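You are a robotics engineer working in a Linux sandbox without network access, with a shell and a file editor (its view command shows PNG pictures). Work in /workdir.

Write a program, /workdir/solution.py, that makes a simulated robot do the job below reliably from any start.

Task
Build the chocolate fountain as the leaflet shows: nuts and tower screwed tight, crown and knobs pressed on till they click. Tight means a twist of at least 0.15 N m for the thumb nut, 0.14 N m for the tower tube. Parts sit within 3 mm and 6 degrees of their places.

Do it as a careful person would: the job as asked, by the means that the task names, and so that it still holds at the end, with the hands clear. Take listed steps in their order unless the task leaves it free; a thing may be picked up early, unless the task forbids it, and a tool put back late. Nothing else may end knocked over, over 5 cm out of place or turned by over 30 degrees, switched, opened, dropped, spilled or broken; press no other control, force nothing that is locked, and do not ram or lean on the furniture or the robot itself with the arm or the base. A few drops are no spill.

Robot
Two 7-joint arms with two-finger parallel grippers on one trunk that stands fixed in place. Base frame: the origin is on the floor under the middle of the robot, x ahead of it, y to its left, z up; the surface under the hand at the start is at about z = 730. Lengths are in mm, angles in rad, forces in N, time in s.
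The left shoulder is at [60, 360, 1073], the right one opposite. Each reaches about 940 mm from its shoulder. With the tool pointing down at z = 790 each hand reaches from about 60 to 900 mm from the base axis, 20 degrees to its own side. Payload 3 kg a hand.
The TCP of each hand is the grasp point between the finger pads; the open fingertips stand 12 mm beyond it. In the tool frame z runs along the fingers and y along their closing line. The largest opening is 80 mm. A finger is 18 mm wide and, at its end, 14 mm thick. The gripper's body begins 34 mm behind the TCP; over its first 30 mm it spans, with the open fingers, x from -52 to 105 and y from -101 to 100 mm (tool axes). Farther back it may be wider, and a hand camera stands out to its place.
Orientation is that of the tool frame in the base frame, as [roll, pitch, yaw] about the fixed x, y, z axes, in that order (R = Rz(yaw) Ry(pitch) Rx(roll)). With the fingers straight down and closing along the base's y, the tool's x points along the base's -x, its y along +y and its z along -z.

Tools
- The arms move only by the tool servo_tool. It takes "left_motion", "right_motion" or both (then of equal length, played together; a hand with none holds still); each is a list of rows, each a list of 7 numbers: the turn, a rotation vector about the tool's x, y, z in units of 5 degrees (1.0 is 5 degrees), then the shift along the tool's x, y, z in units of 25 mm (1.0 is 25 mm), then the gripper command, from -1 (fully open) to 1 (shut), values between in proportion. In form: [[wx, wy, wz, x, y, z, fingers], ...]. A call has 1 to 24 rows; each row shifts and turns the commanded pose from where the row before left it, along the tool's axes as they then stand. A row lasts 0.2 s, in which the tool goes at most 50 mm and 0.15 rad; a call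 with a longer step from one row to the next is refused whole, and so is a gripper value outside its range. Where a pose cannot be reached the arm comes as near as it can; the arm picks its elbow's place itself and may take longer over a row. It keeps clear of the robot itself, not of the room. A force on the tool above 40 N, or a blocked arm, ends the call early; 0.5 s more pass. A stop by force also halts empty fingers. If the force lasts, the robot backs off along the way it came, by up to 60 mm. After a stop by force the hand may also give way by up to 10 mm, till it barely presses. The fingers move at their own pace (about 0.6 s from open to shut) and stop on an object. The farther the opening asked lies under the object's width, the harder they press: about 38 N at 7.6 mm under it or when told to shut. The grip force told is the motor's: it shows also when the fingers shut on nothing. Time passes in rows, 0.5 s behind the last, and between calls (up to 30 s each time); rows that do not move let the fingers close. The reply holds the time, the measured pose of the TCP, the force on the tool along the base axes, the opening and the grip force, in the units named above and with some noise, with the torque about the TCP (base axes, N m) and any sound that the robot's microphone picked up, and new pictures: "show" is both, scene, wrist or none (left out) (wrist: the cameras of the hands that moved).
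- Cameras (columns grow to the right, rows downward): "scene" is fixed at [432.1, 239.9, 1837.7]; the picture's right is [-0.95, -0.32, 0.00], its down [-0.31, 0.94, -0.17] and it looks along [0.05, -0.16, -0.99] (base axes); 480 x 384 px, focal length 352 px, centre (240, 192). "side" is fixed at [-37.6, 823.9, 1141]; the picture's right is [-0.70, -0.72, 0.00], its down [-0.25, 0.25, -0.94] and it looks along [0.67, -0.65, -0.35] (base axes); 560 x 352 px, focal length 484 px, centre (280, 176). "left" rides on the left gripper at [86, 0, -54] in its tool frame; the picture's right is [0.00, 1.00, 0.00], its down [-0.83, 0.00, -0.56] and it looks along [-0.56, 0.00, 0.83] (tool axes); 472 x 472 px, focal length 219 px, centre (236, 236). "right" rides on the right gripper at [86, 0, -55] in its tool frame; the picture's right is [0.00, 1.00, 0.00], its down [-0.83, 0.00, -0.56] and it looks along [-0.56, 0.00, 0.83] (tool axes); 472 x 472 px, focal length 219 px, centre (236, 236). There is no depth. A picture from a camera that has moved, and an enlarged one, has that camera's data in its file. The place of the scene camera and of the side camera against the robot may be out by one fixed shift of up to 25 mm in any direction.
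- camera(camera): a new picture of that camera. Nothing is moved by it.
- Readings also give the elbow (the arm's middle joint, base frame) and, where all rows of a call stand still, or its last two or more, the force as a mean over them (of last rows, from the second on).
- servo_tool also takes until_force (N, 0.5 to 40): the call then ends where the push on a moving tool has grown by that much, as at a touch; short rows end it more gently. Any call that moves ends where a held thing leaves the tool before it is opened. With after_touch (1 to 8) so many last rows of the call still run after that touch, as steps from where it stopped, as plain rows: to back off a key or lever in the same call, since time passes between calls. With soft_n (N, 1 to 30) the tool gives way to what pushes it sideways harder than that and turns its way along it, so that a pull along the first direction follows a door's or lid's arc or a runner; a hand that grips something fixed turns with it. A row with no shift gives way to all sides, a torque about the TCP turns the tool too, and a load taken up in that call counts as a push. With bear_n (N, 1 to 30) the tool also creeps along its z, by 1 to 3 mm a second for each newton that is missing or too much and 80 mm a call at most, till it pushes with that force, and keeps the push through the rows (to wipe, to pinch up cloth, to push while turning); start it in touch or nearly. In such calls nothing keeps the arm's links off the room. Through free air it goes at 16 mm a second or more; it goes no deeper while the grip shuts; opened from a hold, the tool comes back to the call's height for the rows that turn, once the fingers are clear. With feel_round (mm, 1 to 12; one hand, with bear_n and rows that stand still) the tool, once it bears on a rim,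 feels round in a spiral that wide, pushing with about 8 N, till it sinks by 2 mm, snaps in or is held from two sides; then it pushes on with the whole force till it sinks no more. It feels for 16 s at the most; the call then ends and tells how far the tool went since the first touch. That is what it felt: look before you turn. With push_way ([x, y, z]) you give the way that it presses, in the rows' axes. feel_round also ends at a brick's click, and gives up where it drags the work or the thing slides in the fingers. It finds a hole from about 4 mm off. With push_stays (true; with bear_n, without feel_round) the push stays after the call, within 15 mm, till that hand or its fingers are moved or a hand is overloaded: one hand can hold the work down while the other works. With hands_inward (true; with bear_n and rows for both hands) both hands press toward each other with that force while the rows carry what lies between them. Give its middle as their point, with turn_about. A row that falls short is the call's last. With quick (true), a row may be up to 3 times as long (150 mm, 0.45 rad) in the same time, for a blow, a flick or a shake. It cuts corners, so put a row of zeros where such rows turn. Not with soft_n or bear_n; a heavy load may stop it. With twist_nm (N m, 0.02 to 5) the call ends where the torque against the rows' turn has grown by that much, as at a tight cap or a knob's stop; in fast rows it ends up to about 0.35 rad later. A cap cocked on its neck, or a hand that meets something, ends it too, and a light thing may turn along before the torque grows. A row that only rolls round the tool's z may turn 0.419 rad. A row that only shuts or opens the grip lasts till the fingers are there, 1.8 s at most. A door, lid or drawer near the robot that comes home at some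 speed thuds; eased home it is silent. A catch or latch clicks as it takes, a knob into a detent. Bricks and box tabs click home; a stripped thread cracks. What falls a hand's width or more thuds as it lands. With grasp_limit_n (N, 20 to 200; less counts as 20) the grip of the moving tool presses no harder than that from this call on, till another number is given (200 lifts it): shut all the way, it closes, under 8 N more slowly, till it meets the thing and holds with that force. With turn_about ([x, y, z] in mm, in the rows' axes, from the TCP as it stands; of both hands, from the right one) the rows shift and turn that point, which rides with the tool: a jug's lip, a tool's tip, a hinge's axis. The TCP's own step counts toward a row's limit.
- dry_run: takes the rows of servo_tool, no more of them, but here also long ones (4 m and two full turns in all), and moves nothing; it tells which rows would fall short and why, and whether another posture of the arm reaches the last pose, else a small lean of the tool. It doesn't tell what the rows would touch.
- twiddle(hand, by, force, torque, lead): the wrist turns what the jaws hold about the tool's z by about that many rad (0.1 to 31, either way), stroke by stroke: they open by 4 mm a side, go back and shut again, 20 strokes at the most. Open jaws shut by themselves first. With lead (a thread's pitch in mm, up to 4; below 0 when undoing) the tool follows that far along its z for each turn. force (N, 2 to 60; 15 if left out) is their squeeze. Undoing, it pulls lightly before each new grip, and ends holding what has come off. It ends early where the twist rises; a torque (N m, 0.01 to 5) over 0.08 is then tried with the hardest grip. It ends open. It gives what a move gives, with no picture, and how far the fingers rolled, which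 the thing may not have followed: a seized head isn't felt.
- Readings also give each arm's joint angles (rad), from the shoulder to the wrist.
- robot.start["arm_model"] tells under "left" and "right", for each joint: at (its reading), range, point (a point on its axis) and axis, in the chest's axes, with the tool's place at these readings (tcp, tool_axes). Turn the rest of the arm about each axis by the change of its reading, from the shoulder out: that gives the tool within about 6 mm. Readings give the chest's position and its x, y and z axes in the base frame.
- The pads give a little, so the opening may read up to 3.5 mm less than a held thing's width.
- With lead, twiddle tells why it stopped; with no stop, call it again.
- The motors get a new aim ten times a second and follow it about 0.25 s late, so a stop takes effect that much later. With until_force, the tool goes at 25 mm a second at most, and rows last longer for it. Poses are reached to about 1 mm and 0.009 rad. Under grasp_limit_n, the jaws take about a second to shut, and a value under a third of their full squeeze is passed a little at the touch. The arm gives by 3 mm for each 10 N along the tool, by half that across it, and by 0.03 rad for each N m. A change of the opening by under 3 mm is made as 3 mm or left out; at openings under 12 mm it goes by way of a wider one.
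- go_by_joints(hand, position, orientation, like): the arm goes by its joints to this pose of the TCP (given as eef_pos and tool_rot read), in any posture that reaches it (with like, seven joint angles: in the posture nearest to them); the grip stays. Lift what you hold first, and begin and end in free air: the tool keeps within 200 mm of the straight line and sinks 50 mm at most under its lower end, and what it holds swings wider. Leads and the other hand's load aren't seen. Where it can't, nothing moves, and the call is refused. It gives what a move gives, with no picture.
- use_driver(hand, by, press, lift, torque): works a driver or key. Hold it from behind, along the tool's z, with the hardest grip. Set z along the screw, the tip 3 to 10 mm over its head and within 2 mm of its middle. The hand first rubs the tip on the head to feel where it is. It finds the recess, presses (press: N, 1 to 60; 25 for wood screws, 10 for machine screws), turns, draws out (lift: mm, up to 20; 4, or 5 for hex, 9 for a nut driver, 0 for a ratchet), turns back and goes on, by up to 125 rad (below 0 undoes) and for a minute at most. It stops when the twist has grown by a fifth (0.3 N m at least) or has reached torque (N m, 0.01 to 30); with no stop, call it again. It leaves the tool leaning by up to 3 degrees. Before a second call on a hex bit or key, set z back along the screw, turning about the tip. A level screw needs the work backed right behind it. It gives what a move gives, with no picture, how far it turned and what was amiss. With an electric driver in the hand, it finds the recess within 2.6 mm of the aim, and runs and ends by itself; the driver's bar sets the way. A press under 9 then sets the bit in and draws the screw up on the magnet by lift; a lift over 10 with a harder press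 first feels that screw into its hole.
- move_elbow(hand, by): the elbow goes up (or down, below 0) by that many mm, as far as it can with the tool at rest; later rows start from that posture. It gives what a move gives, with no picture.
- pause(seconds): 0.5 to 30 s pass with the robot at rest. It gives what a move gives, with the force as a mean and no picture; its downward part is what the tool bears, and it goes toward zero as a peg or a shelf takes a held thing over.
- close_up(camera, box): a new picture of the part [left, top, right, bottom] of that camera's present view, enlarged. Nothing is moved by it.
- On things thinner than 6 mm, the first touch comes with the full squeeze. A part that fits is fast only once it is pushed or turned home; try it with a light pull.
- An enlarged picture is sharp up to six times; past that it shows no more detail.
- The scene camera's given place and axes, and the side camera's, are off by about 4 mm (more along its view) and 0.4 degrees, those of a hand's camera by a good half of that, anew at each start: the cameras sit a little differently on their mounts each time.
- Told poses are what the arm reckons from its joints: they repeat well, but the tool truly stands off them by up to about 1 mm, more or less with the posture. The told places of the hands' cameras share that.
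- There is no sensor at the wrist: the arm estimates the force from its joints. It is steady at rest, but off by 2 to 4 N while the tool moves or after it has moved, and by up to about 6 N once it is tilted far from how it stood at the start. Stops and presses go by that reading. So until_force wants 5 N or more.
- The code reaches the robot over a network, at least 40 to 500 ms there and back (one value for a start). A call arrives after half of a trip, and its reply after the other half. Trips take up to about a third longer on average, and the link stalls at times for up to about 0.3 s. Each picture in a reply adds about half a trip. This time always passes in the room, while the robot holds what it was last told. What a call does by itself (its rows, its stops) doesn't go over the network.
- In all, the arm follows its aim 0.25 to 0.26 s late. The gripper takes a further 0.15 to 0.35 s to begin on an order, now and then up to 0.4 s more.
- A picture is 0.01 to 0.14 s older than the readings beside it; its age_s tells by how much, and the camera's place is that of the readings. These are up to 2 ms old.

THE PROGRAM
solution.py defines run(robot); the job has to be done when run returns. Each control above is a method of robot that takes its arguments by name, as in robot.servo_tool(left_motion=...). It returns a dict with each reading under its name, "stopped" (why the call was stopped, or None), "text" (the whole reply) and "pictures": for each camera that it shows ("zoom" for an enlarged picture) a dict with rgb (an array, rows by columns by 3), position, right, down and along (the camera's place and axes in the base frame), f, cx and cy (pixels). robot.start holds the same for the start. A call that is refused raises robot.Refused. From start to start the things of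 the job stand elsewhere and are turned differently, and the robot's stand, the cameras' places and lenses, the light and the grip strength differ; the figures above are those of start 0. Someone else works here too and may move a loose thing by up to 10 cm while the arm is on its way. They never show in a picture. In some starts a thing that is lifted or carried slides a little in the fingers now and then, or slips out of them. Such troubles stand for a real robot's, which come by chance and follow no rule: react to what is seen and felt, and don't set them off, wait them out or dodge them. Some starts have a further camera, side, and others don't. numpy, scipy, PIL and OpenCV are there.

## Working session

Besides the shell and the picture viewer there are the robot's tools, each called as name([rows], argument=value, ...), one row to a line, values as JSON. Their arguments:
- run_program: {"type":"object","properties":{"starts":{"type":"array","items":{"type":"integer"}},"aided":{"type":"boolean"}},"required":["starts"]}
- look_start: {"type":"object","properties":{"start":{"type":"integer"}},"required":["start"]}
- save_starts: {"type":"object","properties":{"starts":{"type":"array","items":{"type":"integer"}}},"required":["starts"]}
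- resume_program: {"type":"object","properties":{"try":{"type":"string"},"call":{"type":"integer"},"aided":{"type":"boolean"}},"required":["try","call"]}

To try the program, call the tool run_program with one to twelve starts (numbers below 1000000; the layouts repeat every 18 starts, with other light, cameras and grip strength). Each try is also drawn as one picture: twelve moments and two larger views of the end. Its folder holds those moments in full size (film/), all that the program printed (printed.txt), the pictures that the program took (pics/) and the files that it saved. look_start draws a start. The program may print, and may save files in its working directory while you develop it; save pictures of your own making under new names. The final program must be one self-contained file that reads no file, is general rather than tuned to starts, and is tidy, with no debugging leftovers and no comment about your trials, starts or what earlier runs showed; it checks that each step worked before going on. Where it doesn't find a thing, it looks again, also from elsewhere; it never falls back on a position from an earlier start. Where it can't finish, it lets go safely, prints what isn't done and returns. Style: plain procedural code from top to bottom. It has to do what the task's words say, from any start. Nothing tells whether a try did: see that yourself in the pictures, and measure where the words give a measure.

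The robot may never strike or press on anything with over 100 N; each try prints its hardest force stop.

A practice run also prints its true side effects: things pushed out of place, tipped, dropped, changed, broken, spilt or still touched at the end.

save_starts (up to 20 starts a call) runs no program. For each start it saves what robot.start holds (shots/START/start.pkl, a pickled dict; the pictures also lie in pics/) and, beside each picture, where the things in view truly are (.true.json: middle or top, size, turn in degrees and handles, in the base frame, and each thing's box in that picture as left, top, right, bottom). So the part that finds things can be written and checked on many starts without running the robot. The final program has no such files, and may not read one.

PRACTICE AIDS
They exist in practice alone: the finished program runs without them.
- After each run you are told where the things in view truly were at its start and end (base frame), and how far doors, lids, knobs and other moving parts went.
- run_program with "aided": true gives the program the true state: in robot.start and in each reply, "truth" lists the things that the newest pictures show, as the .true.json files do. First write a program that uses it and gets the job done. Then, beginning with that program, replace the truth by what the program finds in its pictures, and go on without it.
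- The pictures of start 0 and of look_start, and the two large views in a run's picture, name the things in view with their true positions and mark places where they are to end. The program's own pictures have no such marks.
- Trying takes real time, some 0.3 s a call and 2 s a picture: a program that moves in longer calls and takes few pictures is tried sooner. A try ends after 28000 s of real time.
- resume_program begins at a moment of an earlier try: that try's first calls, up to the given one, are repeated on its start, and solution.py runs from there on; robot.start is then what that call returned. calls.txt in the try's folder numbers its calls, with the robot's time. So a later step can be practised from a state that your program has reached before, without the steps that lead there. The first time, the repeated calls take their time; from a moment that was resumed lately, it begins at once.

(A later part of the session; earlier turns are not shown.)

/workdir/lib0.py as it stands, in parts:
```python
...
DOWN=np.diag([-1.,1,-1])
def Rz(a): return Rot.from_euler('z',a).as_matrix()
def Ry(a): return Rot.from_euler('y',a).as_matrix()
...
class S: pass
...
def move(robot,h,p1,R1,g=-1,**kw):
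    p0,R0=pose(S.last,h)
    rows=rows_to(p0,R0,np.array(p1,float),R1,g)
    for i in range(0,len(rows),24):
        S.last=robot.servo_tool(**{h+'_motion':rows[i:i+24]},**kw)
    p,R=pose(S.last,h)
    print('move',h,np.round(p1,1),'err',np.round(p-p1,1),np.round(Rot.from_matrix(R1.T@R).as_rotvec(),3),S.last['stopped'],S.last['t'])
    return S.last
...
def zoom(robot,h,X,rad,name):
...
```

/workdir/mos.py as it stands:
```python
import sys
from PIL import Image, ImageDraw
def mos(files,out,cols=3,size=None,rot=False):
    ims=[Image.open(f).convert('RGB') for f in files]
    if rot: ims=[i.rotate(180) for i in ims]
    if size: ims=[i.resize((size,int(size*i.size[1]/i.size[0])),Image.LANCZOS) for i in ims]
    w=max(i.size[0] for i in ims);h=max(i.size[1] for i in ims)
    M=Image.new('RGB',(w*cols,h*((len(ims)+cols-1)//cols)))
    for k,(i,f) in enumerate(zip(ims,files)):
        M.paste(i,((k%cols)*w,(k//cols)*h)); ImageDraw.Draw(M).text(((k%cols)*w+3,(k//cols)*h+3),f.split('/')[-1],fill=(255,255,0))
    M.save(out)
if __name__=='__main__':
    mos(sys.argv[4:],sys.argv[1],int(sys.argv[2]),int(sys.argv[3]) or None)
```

View /workdir/v/a.png

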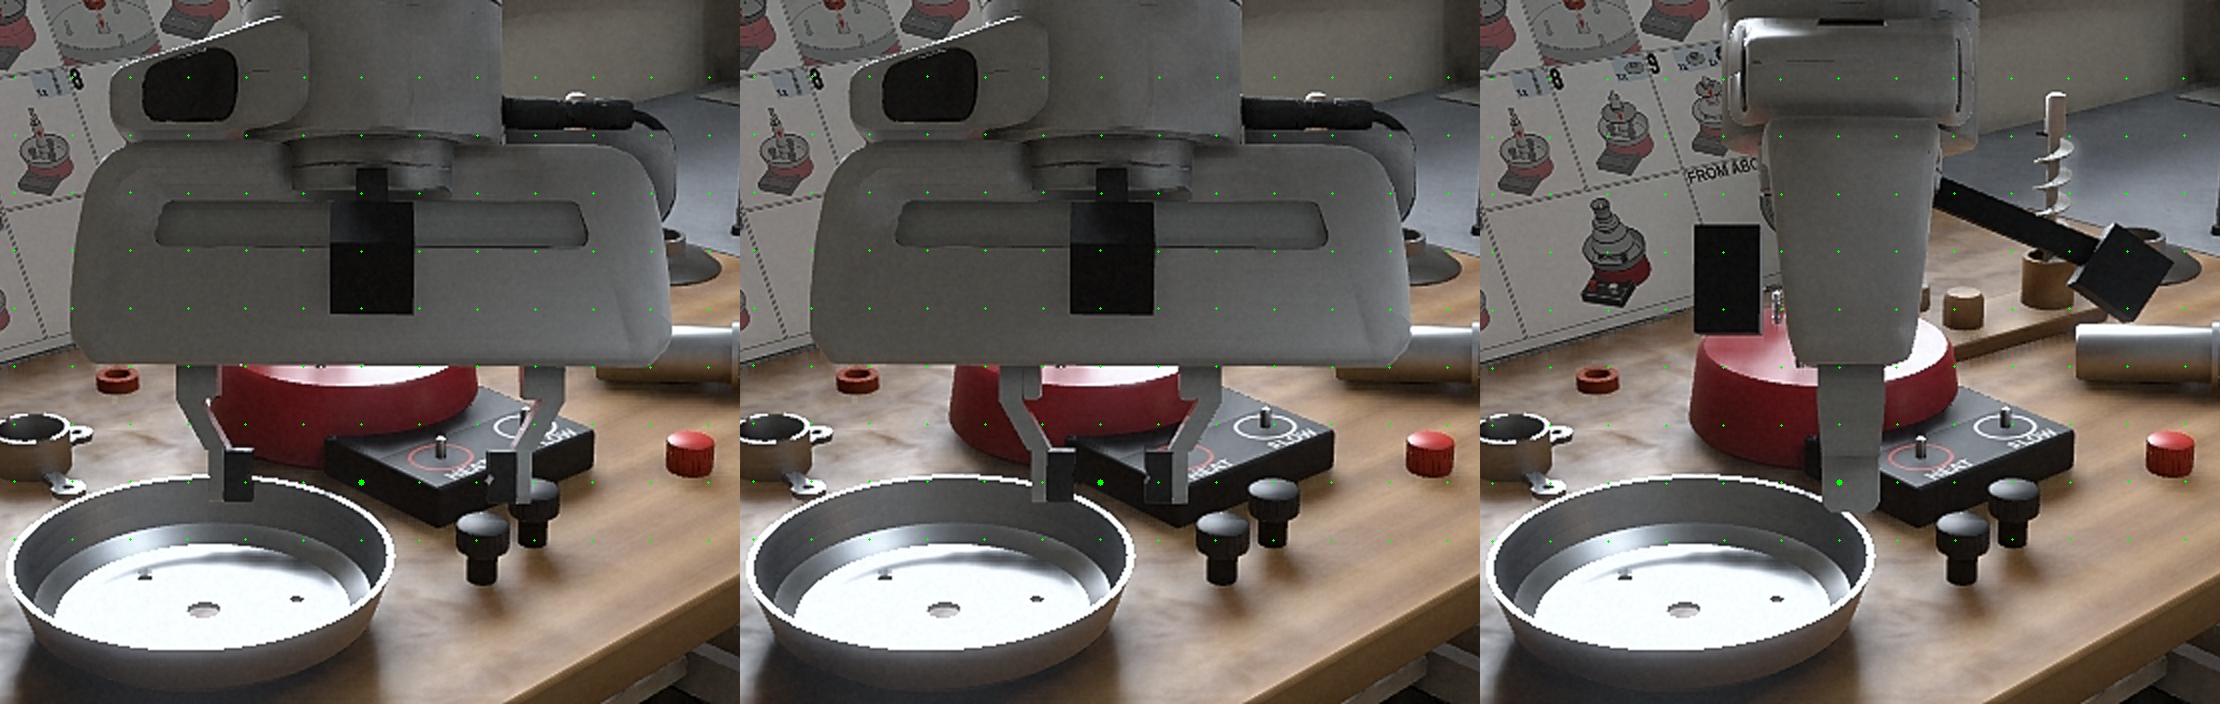

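```bash
cd /workdir; cat lib0.py > solution.py; cat >> solution.py <<'E'
def run(robot):
    S.last=robot.start
    move(robot,'right',[450,-400,1100],DOWN)
    for h in ('left','right'):
        X=np.array([555,154,754.])
        for z in (930,850):
            for k,a in enumerate((-1.5,0,1.5)):
                move(robot,h,[X[0],X[1],z],Rz(a)@DOWN)
                zoom(robot,h,X,55,f'cal_{h}_{z}_{k}')
        X=np.array([670,148,790.])
        for z in (930,850):
            for k,a in enumerate((-1.5,0,1.5)):
                move(robot,h,[X[0],X[1],z],Rz(a)@DOWN)
                zoom(robot,h,X,55,f'top_{h}_{z}_{k}')
        move(robot,h,[450,400 if h=='left' else -400,1100],DOWN)
    for h,s in (('left',1),('right',-1)):
        move(robot,h,[620,50+s*250,1120],Ry(0.3)@DOWN)
        r=robot.camera(camera=h)
        for j,y in enumerate((0,157)):
            for i,x in enumerate((0,157,314)):
                robot.close_up(camera=h,box=[x,y,x+158,y+158])
        move(robot,h,[300,s*500,1120],DOWN)
E
```

```text
(no output)
```

run_program(starts=[0], aided=true)

```text
start 0: the program ran to its end; ended at 129 s after 69 calls; force stops 0; side effects: none; picture: runs/007_start0/film.png
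truly, at the start (base frame, mm): fountain base middle [639.0, 150.0, 767.0], turned -93.0 degrees; fountain basin middle [546.0, 359.0, 746.0], turned -90.0 degrees; shaft seal middle [808.0, 211.0, 734.0], turned -132.0 degrees; tower foot middle [747.0, 308.0, 741.0], turned -159.0 degrees; auger middle [700.0, -89.0, 814.0], turned -97.0 degrees; large tier middle [717.0, 490.0, 743.0], turned -103.0 degrees; spacer sleeve middle [448.0, 507.0, 737.0], turned 115.0 degrees; medium tier middle [731.0, -229.0, 742.0], turned 170.0 degrees; spacer sleeve middle [581.0, 494.0, 737.0], turned 118.0 degrees; small tier middle [483.0, -222.0, 741.0], turned 45.0 degrees; thumb nut middle [491.0, 191.0, 745.0], turned 139.0 degrees; thumb nut middle [482.0, 239.0, 745.0], turned 177.0 degrees; thumb nut middle [485.0, -94.0, 745.0], turned 112.0 degrees; tower tube middle [563.0, -50.0, 750.0], turned 117.0 degrees; crown middle [447.0, -18.0, 745.0], turned -8.0 degrees; heat knob middle [490.0, 59.0, 739.0], turned 150.0 degrees
truly, at the end (base frame, mm): fountain base middle [639.0, 150.0, 767.0], turned -93.0 degrees; fountain basin middle [546.0, 359.0, 746.0], turned -90.0 degrees; shaft seal middle [808.0, 211.0, 734.0], turned -132.0 degrees; tower foot middle [747.0, 308.0, 741.0], turned -159.0 degrees; auger middle [700.0, -89.0, 814.0], turned -97.0 degrees; large tier middle [717.0, 490.0, 743.0], turned -103.0 degrees; spacer sleeve middle [448.0, 507.0, 737.0], turned 115.0 degrees; medium tier middle [731.0, -229.0, 742.0], turned 170.0 degrees; spacer sleeve middle [581.0, 494.0, 737.0], turned 118.0 degrees; small tier middle [483.0, -222.0, 741.0], turned 45.0 degrees; thumb nut middle [491.0, 191.0, 745.0], turned 139.0 degrees; thumb nut middle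 [482.0, 239.0, 745.0], turned 177.0 degrees; thumb nut middle [485.0, -94.0, 745.0], turned 112.0 degrees; tower tube middle [563.0, -50.0, 750.0], turned 117.0 degrees; crown middle [447.0, -18.0, 745.0], turned -8.0 degrees; heat knob middle [490.0, 59.0, 739.0], turned 150.0 degrees
move right [ 450 -400 1100] err [-0.6 -0.5  0.1] [-0.004 -0.001  0.001] None 2.5
move left [555. 154. 930.] err [ 0.  -0.2  0.2] [-0.004 -0.002  0.007] None 5.7
move left [555. 154. 930.] err [ 0.1 -0.2  0.7] [ 0.002  0.004 -0.008] None 9.4
move left [555. 154. 930.] err [-0.1  0.  -0.2] [-0.    -0.     0.002] None 13.1
move left [555. 154. 850.] err [-0.1  0.2  0.1] [0.004 0.005 0.005] None 19.2
move left [555. 154. 850.] err [0.3 0.  0.4] [-0.001 -0.002 -0.006] None 22.9
move left [555. 154. 850.] err [-0.4  0.1  0.4] [ 0.004  0.002 -0.001] None 26.6
move left [670. 148. 930.] err [ 0.1  0.3 -0.5] [0.004 0.    0.005] None 32.6
move left [670. 148. 930.] err [ 0.1 -0.3 -0.6] [-0.    -0.002 -0.006] None 36.4
move left [670. 148. 930.] err [ 0.  -0.3 -0.5] [0.004 0.    0.   ] None 40.1
move left [670. 148. 850.] err [ 0.8 -0.6  0.4] [0.004 0.004 0.003] None 46.1
move left [670. 148. 850.] err [-0.5  0.2  0.1] [ 0.007 -0.    -0.007] None 49.8
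move left [670. 148. 850.] err [-0.8  0.8  0.1] [ 0.004 -0.002  0.   ] None 53.5
move left [ 450  400 1100] err [ 2.5 -0.3  1.1] [0.002 0.002 0.007] None 57.3
move right [555. 154. 930.] err [0.4 0.1 1.3] [ 0.002 -0.001  0.007] None 61.1
move right [555. 154. 930.] err [ 0.6 -0.7 -0.3] [-0.001 -0.004 -0.007] None 65.0
move right [555. 154. 930.] err [-0.9  1.4 -0.5] [-0.004  0.003 -0.005] None 68.7
move right [555. 154. 850.] err [1.4 0.3 0.7] [-0.001  0.003  0.012] None 74.9
move right [555. 154. 850.] err [-0.3 -0.8 -1.3] [ 0.002  0.002 -0.009] None 78.6
move right [555. 154. 850.] err [ 0.4 -0.1  0.3] [0.006 0.    0.001] None 82.3
move right [670. 148. 930.] err [-0.6 -0.3 -0.1] [0.002 0.005 0.005] None 88.3
move right [670. 148. 930.] err [ 0.4 -0.2  0.5] [-0.002  0.003 -0.007] None 92.0
move right [670. 148. 930.] err [ 0.6  0.5 -0.3] [ 0.001  0.003 -0.003] None 95.7
move right [670. 148. 850.] err [0.6 0.3 0.2] [ 0.001 -0.005  0.012] None 101.8
move right [670. 148. 850.] err [-0.1 -0.5  0.5] [-0.004  0.    -0.006] None 105.5
move right [670. 148. 850.] err [-0.2 -0.2  0.5] [ 0.002 -0.002 -0.004] None 109.2
move right [ 450 -400 1100] err [-2.2  0.2 -1. ] [-0.002  0.001  0.004] None 114.1
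move left [ 620  300 1120] err [-0.1 -1.1 -0.2] [-0.004  0.002  0.002] None 116.0
move left [ 300  500 1120] err [-0.6  0.3 -2.4] [ 0.006 -0.003 -0.002] None 121.3
move right [ 620 -200 1120] err [ 0.2 -0.5  1.4] [ 0.001 -0.002  0.003] None 123.5
move right [ 300 -500 1120] err [ 0.6  0.5 -1.5] [-0.008 -0.003 -0.004] None 129.2
```

```bash
cd /workdir; ls runs/; ls runs/006*/pics | tail -32 | tr '\n' ' '
```

```text
002_start0
003_start0
004_start0
005_start0
007_start0ls: cannot access 'runs/006*/pics': No such file or directory
```

```bash
cd /workdir; cd runs/007_start0; python3 ../../mos.py ../../v/a.png 6 300 cal_left_{930,850}_{0,1,2}.png top_left_{930,850}_{0,1,2}.png top_right_{930,850}_{0,1,2}.png; ls pics | grep png | tail -14 | tr '\n' ' '; python3 ../../mos.py ../../v/b.png 6 300 $(ls pics/*zoom.png | tail -12 | awk '{a[NR]=$0} END{print a[7],a[8],a[9],a[1],a[2],a[3],a[10],a[11],a[12],a[4],a[5],a[6]}')
```

```text
070_left.png 071_zoom.png 072_zoom.png 073_zoom.png 074_zoom.png 075_zoom.png 076_zoom.png 080_right.png 081_zoom.png 082_zoom.png 083_zoom.png 084_zoom.png 085_zoom.png 086_zoom.png 
```

View /workdir/v/a.png

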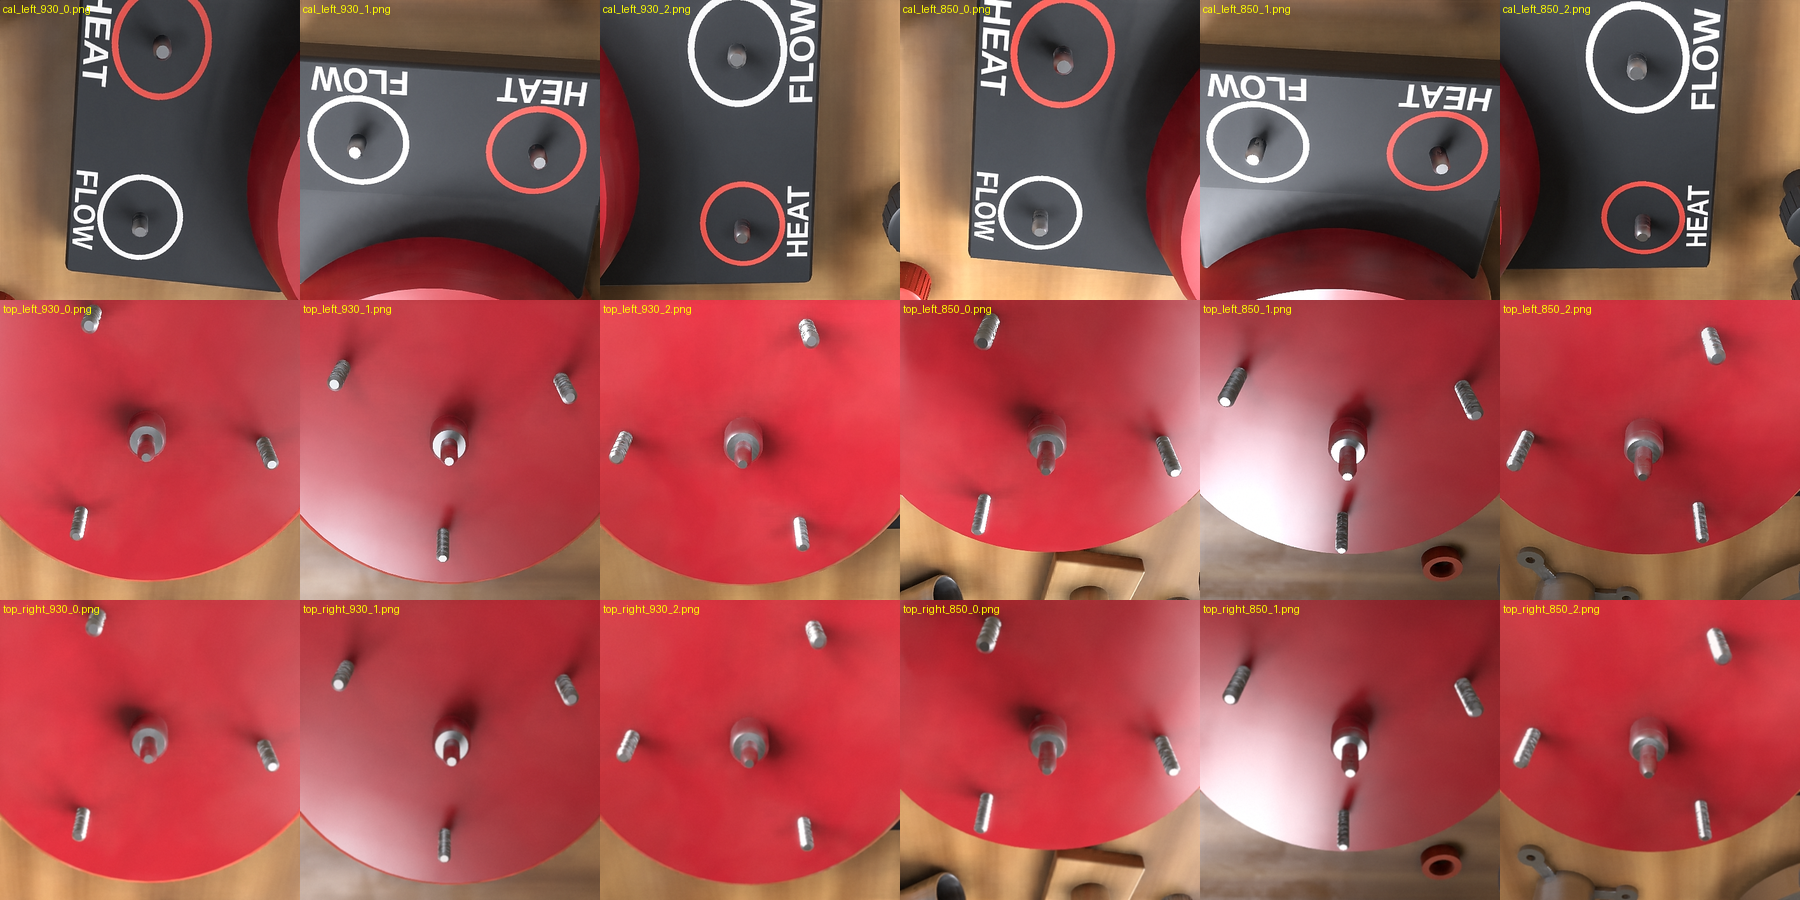

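View /workdir/v/b.png

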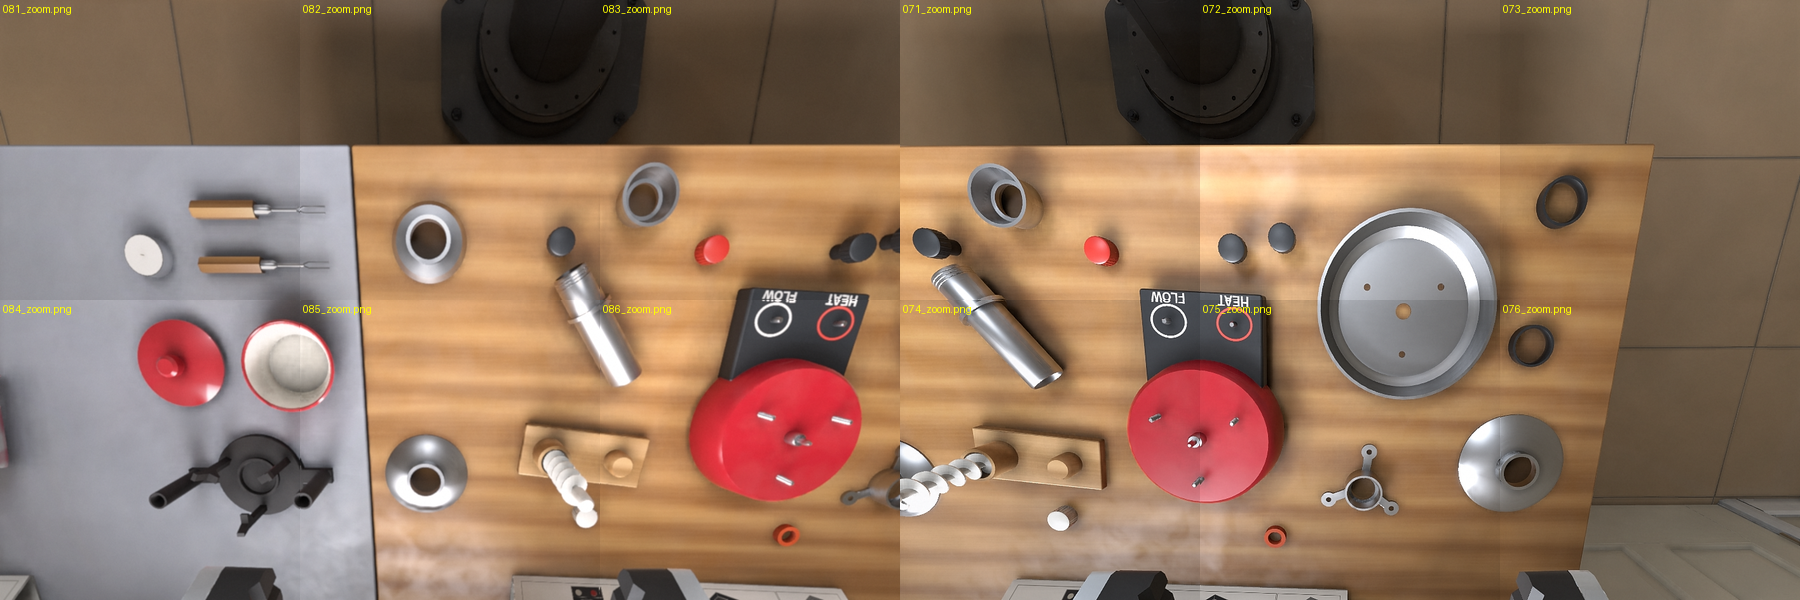

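```bash
cd /workdir; cat > meas.py <<'E'
import numpy as np, cv2, pickle, json
from scipy.spatial.transform import Rotation as Rot
from scipy.optimize import least_squares
from PIL import Image
def load(n):
    c=pickle.load(open(n+'.pkl','rb')); c['rgb']=np.array(Image.open(n+'.png').convert('RGB'))
    c['R']=np.stack([c['right'],c['down'],c['along']],1); c['p']=np.array(c['position'],float)
    c['R']=Rot.from_matrix(c['R']).as_matrix()
    c['im']=cv2.GaussianBlur(c['rgb'].astype(np.float32),(0,0),0.8)
    return c
def proj(c,X,m=np.zeros(6)):
    R=c['R']@Rot.from_rotvec(m[3:]).as_matrix(); p=c['p']+c['R']@m[:3]
    Y=(X-p)@R
    return Y[...,:2]/Y[...,2:]*c['f']+[c['cx'],c['cy']]
def circ(ctr,r,n=90):
    a=np.arange(n)*2*np.pi/n
    return ctr+r*np.stack([np.cos(a),np.sin(a),0*a],1)
def find(c,u,reach):
    t=np.roll(u,-1,0)-np.roll(u,1,0); t/=np.linalg.norm(t,axis=1,keepdims=True)
    n=np.stack([t[:,1],-t[:,0]],1)
    s=np.arange(-reach-1,reach+1.01,0.5)
    P=(u[:,None]+s[None,:,None]*n[:,None]-0.5).astype(np.float32)
    I=cv2.remap(c['im'],P[...,0],P[...,1],cv2.INTER_CUBIC,borderMode=cv2.BORDER_REPLICATE)
    g=np.linalg.norm(I[:,2:]-I[:,:-2],axis=2); s=s[1:-1]
    pk=(g[:,1:-1]>=g[:,:-2])&(g[:,1:-1]>g[:,2:])
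    sc=np.where(pk,np.minimum(g[:,1:-1],0.5*g.max(1,keepdims=True))*np.exp(-0.5*(s[1:-1]/reach)**2),0)
    k=sc.argmax(1)+1;i=np.arange(len(u))
    a,b,d=g[i,k-1],g[i,k],g[i,k+1]
    off=s[k]+0.25*(a-d)/np.minimum(a-2*b+d,-1e-6)
    h,w=c['im'].shape[:2]
    ok=(sc.max(1)>0)&(b>3)&(u[:,0]>3)&(u[:,1]>3)&(u[:,0]<w-3)&(u[:,1]<h-3)
    return u+n*off[:,None],n,ok
def fit(P,model,reaches=(12,8,5,3,2,2),quiet=False):
    names=list(P); x0=np.array([P[k][0] for k in names],float); sg=np.array([P[k][1] for k in names],float); x=x0.copy()
    for re in reaches:
        obs=[find(c,u,re) for c,u in model(dict(zip(names,x)))]
        def res(z):
            r=[(((u-q)*n).sum(1))[ok] for (c,u),(q,n,ok) in zip(model(dict(zip(names,x0+z*sg))),obs)]
            return np.concatenate(r+[z*0.5])
        o=least_squares(res,(x-x0)/sg,loss='cauchy',f_scale=max(0.4,re/5),max_nfev=12)
        x=x0+o.x*sg
    v=dict(zip(names,x))
    if not quiet: print({k:round(float(a),4 if abs(a)<0.05 else 2) for k,a in v.items()},'med',np.median(abs(o.fun)).round(2))
    return v
def draw(items,out,cols=4,size=None):
    ims={}
    for c,u in items:
        im=ims.setdefault(id(c),cv2.resize(c['rgb'][...,::-1].copy(),None,fx=2,fy=2))
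        for q in u*2:
            if abs(q).max()<3000: cv2.circle(im,(int(q[0]),int(q[1])),1,(0,255,0),-1)
    L=[cv2.resize(i,(size,size),interpolation=cv2.INTER_AREA) if size else i for i in ims.values()]
    while len(L)%cols: L.append(L[0]*0)
    cv2.imwrite(out,np.vstack([np.hstack(L[i:i+cols]) for i in range(0,len(L),cols)]))
def back(c,uv,z,m=np.zeros(6)):
    R=c['R']@Rot.from_rotvec(m[3:]).as_matrix(); p=c['p']+c['R']@m[:3]
    d=R@[(uv[0]-c['cx'])/c['f'],(uv[1]-c['cy'])/c['f'],1]
    return p+d*(z-p[2])/d[2]
E
cat > m1.py <<'E'
from meas import *
from scipy import ndimage as ni
M={}
for h in ('left','right'):
    C=[load(f'runs/007_start0/cal_{h}_{z}_{k}') for z in (930,850) for k in range(3)]
    # rough: ring centres
    obs=[]
    for c in C:
        im=c['rgb'].astype(int)
        mask=(im[...,0]>170)&(im[...,0]-im[...,2]>-30)
        cs,hi=cv2.findContours(mask.astype(np.uint8),cv2.RETR_CCOMP,cv2.CHAIN_APPROX_NONE)
        E=[cv2.fitEllipse(k) for k,q in zip(cs,hi[0]) if q[3]>=0 and 5000<cv2.contourArea(k)<30000]
        for e in E:
            X=back(c,e[0],754); obs.append((c,np.array(e[0])+.5,int(X[1]>154)))
    def r0(x):
        return np.concatenate([proj(c,np.array([x[6+2*k],x[7+2*k],x[10]]),x[:6])-u for c,u,k in obs]+[x[:3]/2,x[3:6]/0.004])
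    o=least_squares(r0,[0]*6+[555,124,555,184,754]); print(len(obs),o.x.round(3))
    x=o.x
    P={**{f'm{i}':(x[i],2 if i<3 else .004) for i in range(6)},'x0':(x[6],50),'y0':(x[7],50),'x1':(x[8],50),'y1':(x[9],50),'z':(x[10],50),'ro':(15.6,5),'ri':(13.9,5),'rp':(1.8,2),'zp':(10,5)}
    def model(v,pins=False):
        m=np.array([v[f'm{i}'] for i in range(6)])
        out=[(c,proj(c,circ(np.array([v[f'x{k}'],v[f'y{k}'],v['z']]),v[r]),m)) for c in C for k in (0,1) for r in ('ro','ri')]
        if pins: out+=[(c,proj(c,circ(np.array([v[f'x{k}'],v[f'y{k}'],v['z']+v['zp']]),v['rp'],20),m)) for c in C for k in (0,1)]
        return out
    v=fit(P,model,(5,4,3,2,2))
    P={k:(v[k],P[k][1]) for k in P}
    v=fit(P,lambda v:model(v,True),(4,3,2,2))
    print(np.hypot(v['x0']-v['x1'],v['y0']-v['y1']))
    M[h]=np.array([v[f'm{i}'] for i in range(6)])
    draw(model(v,True),f'v/{h}.png',3,500)
pickle.dump(M,open('mount0.pkl','wb'))
E
python3 m1.py
```

```text
10 [ 1.46800e+00  3.00600e+00  2.06400e+00 -1.00000e-03  1.00000e-03
  0.00000e+00  5.55718e+02  1.22411e+02  5.59048e+02  1.86821e+02
  7.56041e+02]
{'m0': 1.31, 'm1': 3.11, 'm2': 2.9, 'm3': 0.0011, 'm4': 0.0021, 'm5': -0.0013, 'x0': 555.74, 'y0': 122.82, 'x1': 558.93, 'y1': 186.4, 'z': 757.12, 'ro': 15.66, 'ri': 14.42, 'rp': 1.8, 'zp': 10.0} med 0.76
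{'m0': -8.3, 'm1': 0.66, 'm2': 6.2, 'm3': -0.0006, 'm4': 0.07, 'm5': -0.1, 'x0': 559.37, 'y0': 122.87, 'x1': 555.09, 'y1': 186.78, 'z': 752.54, 'ro': 15.77, 'ri': 14.44, 'rp': 1.99, 'zp': 10.87} med 0.57
64.0527381894761
12 [ 8.22000e-01  2.52000e+00  1.59600e+00  3.00000e-03 -3.00000e-03
 -3.00000e-03  5.53885e+02  1.22205e+02  5.57552e+02  1.86509e+02
  7.54237e+02]
{'m0': 0.89, 'm1': -10.0, 'm2': 19.63, 'm3': 0.002, 'm4': -0.0022, 'm5': -0.0097, 'x0': 554.09, 'y0': 122.33, 'x1': 557.27, 'y1': 186.26, 'z': 733.67, 'ro': 15.32, 'ri': 14.4, 'rp': 1.8, 'zp': 10.0} med 0.92
{'m0': 0.9, 'm1': -16.14, 'm2': 30.59, 'm3': 0.0043, 'm4': -0.0019, 'm5': -0.0101, 'x0': 554.16, 'y0': 122.53, 'x1': 557.29, 'y1': 186.13, 'z': 722.2, 'ro': 15.05, 'ri': 14.26, 'rp': 2.03, 'zp': 10.81} med 0.86
63.67823534979933
```

View /workdir/v/right.png

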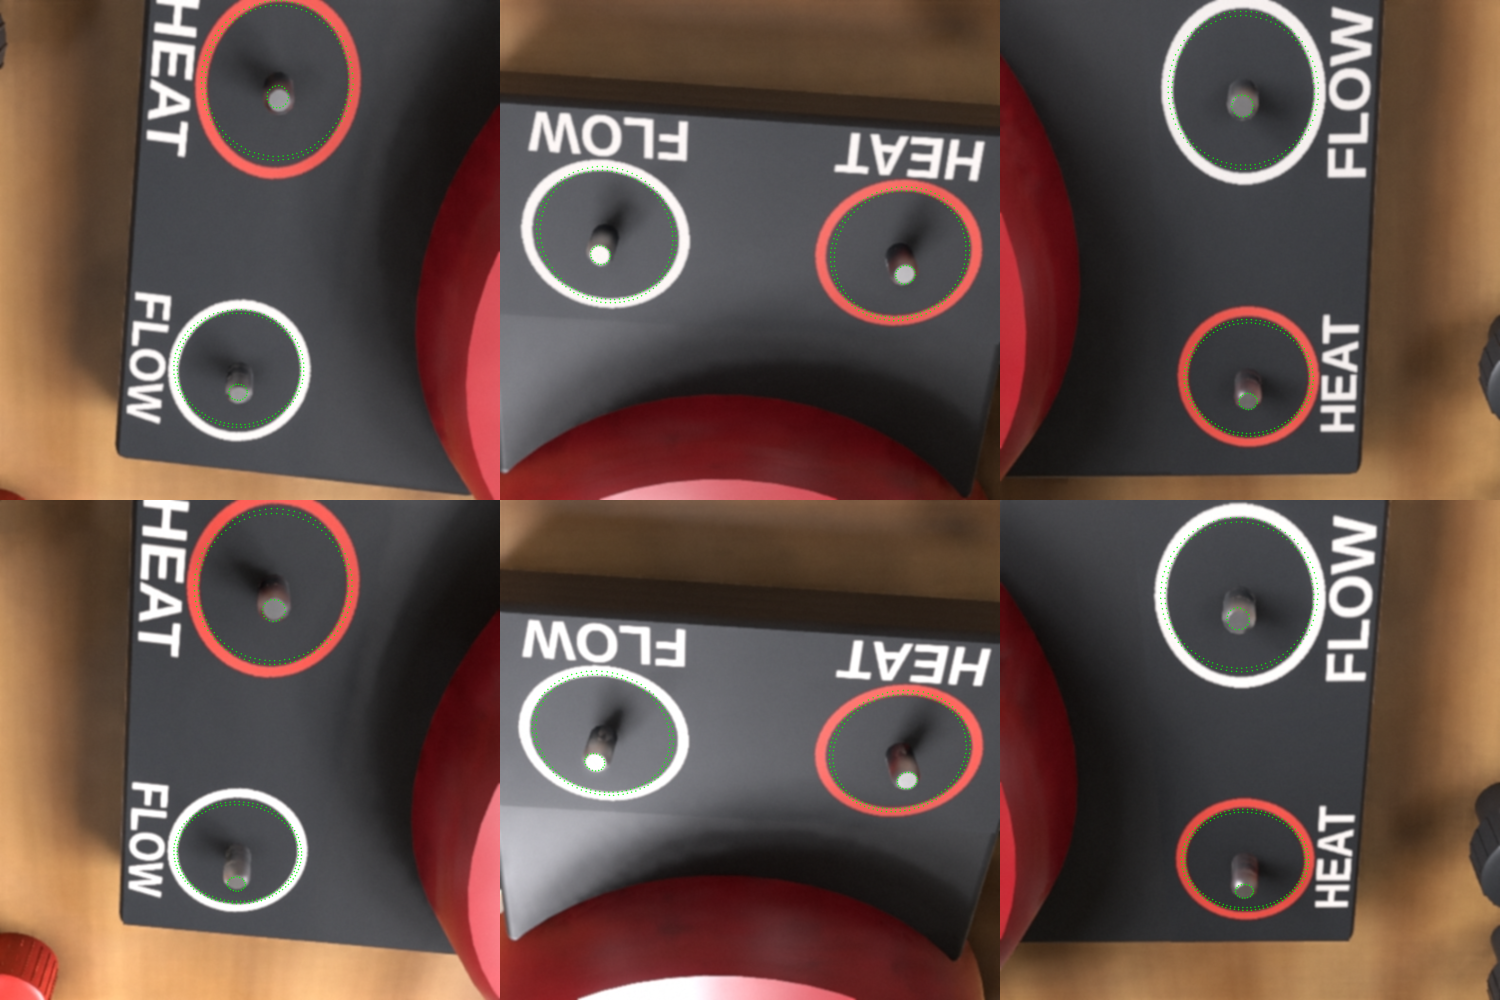

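```bash
cd /workdir; sed -i "s/'ro':(15.6,5),'ri':(13.9,5),'rp':(1.8,2),'zp':(10,5)/'ro':(17.2,5),'ri':(15.1,5),'rp':(2,2),'zp':(11,5)/" m1.py
python3 - <<'E'
s=open('/workdir/meas.py').read()
s=s.replace("return np.concatenate(r+[z*0.5])","r=np.concatenate(r); k=max(0.5,re/5); r=np.sign(r)*k*np.sqrt(np.log1p((r/k)**2))\n            return np.concatenate([r,z*3])").replace(",loss='cauchy',f_scale=max(0.4,re/5)","")
open('/workdir/meas.py','w').write(s)
E
python3 m1.py
cat > m2.py <<'E'
from meas import *
import sys
M=pickle.load(open('mount0.pkl','rb'))
def rect(c,m,X,z,rad,res):
    a=(np.arange(int(2*rad/res))+.5)*res-rad
    G=np.stack(list(np.meshgrid(X[0]+a,X[1]+a,indexing='ij'))+[np.full((len(a),)*2,z)],-1)
    u=(proj(c,G,m)-.5).astype(np.float32)
    return cv2.remap(c['rgb'],u[...,0],u[...,1],cv2.INTER_LINEAR)
parts={
'seal':('left',808,211,[(13,9),(8.3,9)]),
'sleeve':('left',581,494,[(21.5,14),(19,14)]),
'foot':('left',747,308,[(21.5,23),(19,23)]),
'large':('left',717,490,[(22,27),(18.6,27),(60,2)]),
'medium':('right',731,-229,[(22,25),(18.6,25),(49,2)]),
'small':('right',483,-222,[(22,23),(18.6,23),(38,2),(33,8)]),
'crown':('right',447,-18,[(26,30),(23,30),(17.8,17),(14,17)]),
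'nut':('left',482,239,[(12,28)]),
'knob':('right',490,59,[(12,16)]),
'basin':('left',546,359,[(88,32),(85.5,32),(77,12),(68,3),(8,3)]),
}
items=[]
for n,(h,x,y,cs) in parts.items():
    C=[load(f'runs/004_start0/{n}_{k}') for k in ('top','obl')]
    P={'x':(x,5),'y':(y,5),'dy':(0,.5),'z':(730,3)}
    for i,(r,z) in enumerate(cs):P[f'r{i}']=(r,3);P[f'z{i}']=(z,3)
    def model(v,sub=None):
        return [(c,proj(c,circ(np.array([v['x'],v['y']+v['dy']*k,v['z']+v.get(f'z{i}',cs[i][1])]),v.get(f'r{i}',cs[i][0])),M[h])) for k,c in enumerate(C) for i in range(len(cs))]
    v=fit({k:P[k] for k in ('x','y','dy','z')},model,(12,8,5,4),True)
    P.update({k:(v[k],P[k][1]) for k in v}); P['z']=(730,0.001)
    for i,(r,z) in enumerate(cs):P[f'z{i}']=(z+v['z']-730,5)
    print(n,end=' ');v=fit(P,model,(7,5,4,3,2,2)); items+=model(v)
draw(items,'v/a.png',5,380)
E
python3 m2.py
```

```text
10 [ 1.46800e+00  3.00600e+00  2.06400e+00 -1.00000e-03  1.00000e-03
  0.00000e+00  5.55718e+02  1.22411e+02  5.59048e+02  1.86821e+02
  7.56041e+02]
{'m0': 1.58, 'm1': 3.35, 'm2': 2.26, 'm3': -0.0002, 'm4': 0.0012, 'm5': -0.0001, 'x0': 555.84, 'y0': 122.12, 'x1': 559.17, 'y1': 185.9, 'z': 757.03, 'ro': 16.73, 'ri': 14.62, 'rp': 2.0, 'zp': 11.0} med 0.57
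{'m0': 1.53, 'm1': 3.42, 'm2': 2.29, 'm3': 0.0014, 'm4': 0.0009, 'm5': -0.0004, 'x0': 555.67, 'y0': 121.78, 'x1': 558.97, 'y1': 185.51, 'z': 757.36, 'ro': 16.55, 'ri': 14.4, 'rp': 2.03, 'zp': 10.02} med 0.59
63.81727721659218
12 [ 8.22000e-01  2.52000e+00  1.59600e+00  3.00000e-03 -3.00000e-03
 -3.00000e-03  5.53885e+02  1.22205e+02  5.57552e+02  1.86509e+02
  7.54237e+02]
{'m0': 1.04, 'm1': 3.58, 'm2': 2.3, 'm3': 0.0025, 'm4': -0.0039, 'm5': -0.0036, 'x0': 554.07, 'y0': 122.35, 'x1': 557.54, 'y1': 185.87, 'z': 757.56, 'ro': 16.64, 'ri': 14.34, 'rp': 2.0, 'zp': 11.0} med 0.6
{'m0': 1.29, 'm1': 3.77, 'm2': 2.52, 'm3': 0.0042, 'm4': -0.0051, 'm5': -0.0046, 'x0': 554.05, 'y0': 122.2, 'x1': 557.55, 'y1': 185.83, 'z': 757.65, 'ro': 16.49, 'ri': 14.2, 'rp': 2.08, 'zp': 10.97} med 0.58
63.72807309755704
seal {'x': 806.77, 'y': 211.66, 'dy': -0.55, 'z': 730.0, 'r0': 12.87, 'z0': 13.55, 'r1': 8.44, 'z1': 13.58} med 0.12
sleeve {'x': 581.6, 'y': 493.59, 'dy': -0.19, 'z': 730.0, 'r0': 21.24, 'z0': 14.85, 'r1': 19.62, 'z1': 14.79} med 0.48
foot {'x': 747.45, 'y': 308.79, 'dy': 0.15, 'z': 730.0, 'r0': 21.74, 'z0': 21.67, 'r1': 19.25, 'z1': 21.02} med 0.52
large {'x': 719.04, 'y': 489.71, 'dy': -0.08, 'z': 730.0, 'r0': 21.66, 'z0': 28.58, 'r1': 18.03, 'z1': 28.6, 'r2': 60.46, 'z2': 3.64} med 0.14
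medium {'x': 731.52, 'y': -229.85, 'dy': 0.15, 'z': 730.0, 'r0': 21.54, 'z0': 25.19, 'r1': 17.82, 'z1': 25.26, 'r2': 49.06, 'z2': 2.48} med 0.32
small {'x': 483.99, 'y': -222.84, 'dy': 0.09, 'z': 730.0, 'r0': 21.56, 'z0': 22.98, 'r1': 17.88, 'z1': 22.93, 'r2': 38.11, 'z2': 2.29, 'r3': 33.12, 'z3': 8.8} med 0.29
crown {'x': 448.21, 'y': -18.79, 'dy': -0.21, 'z': 730.0, 'r0': 26.1, 'z0': 30.07, 'r1': 22.88, 'z1': 30.04, 'r2': 17.72, 'z2': 18.0, 'r3': 14.09, 'z3': 18.12} med 0.25
nut {'x': 484.06, 'y': 238.55, 'dy': 0.06, 'z': 730.0, 'r0': 12.59, 'z0': 29.9} med 0.13
knob {'x': 491.68, 'y': 57.67, 'dy': 0.2, 'z': 730.0, 'r0': 12.53, 'z0': 17.37} med 0.18
basin {'x': 548.43, 'y': 358.65, 'dy': 0.33, 'z': 730.0, 'r0': 88.77, 'z0': 33.07, 'r1': 85.62, 'z1': 33.11, 'r2': 78.19, 'z2': 11.24, 'r3': 68.57, 'z3': 3.77, 'r4': 8.16, 'z4': 3.77} med 0.13
```

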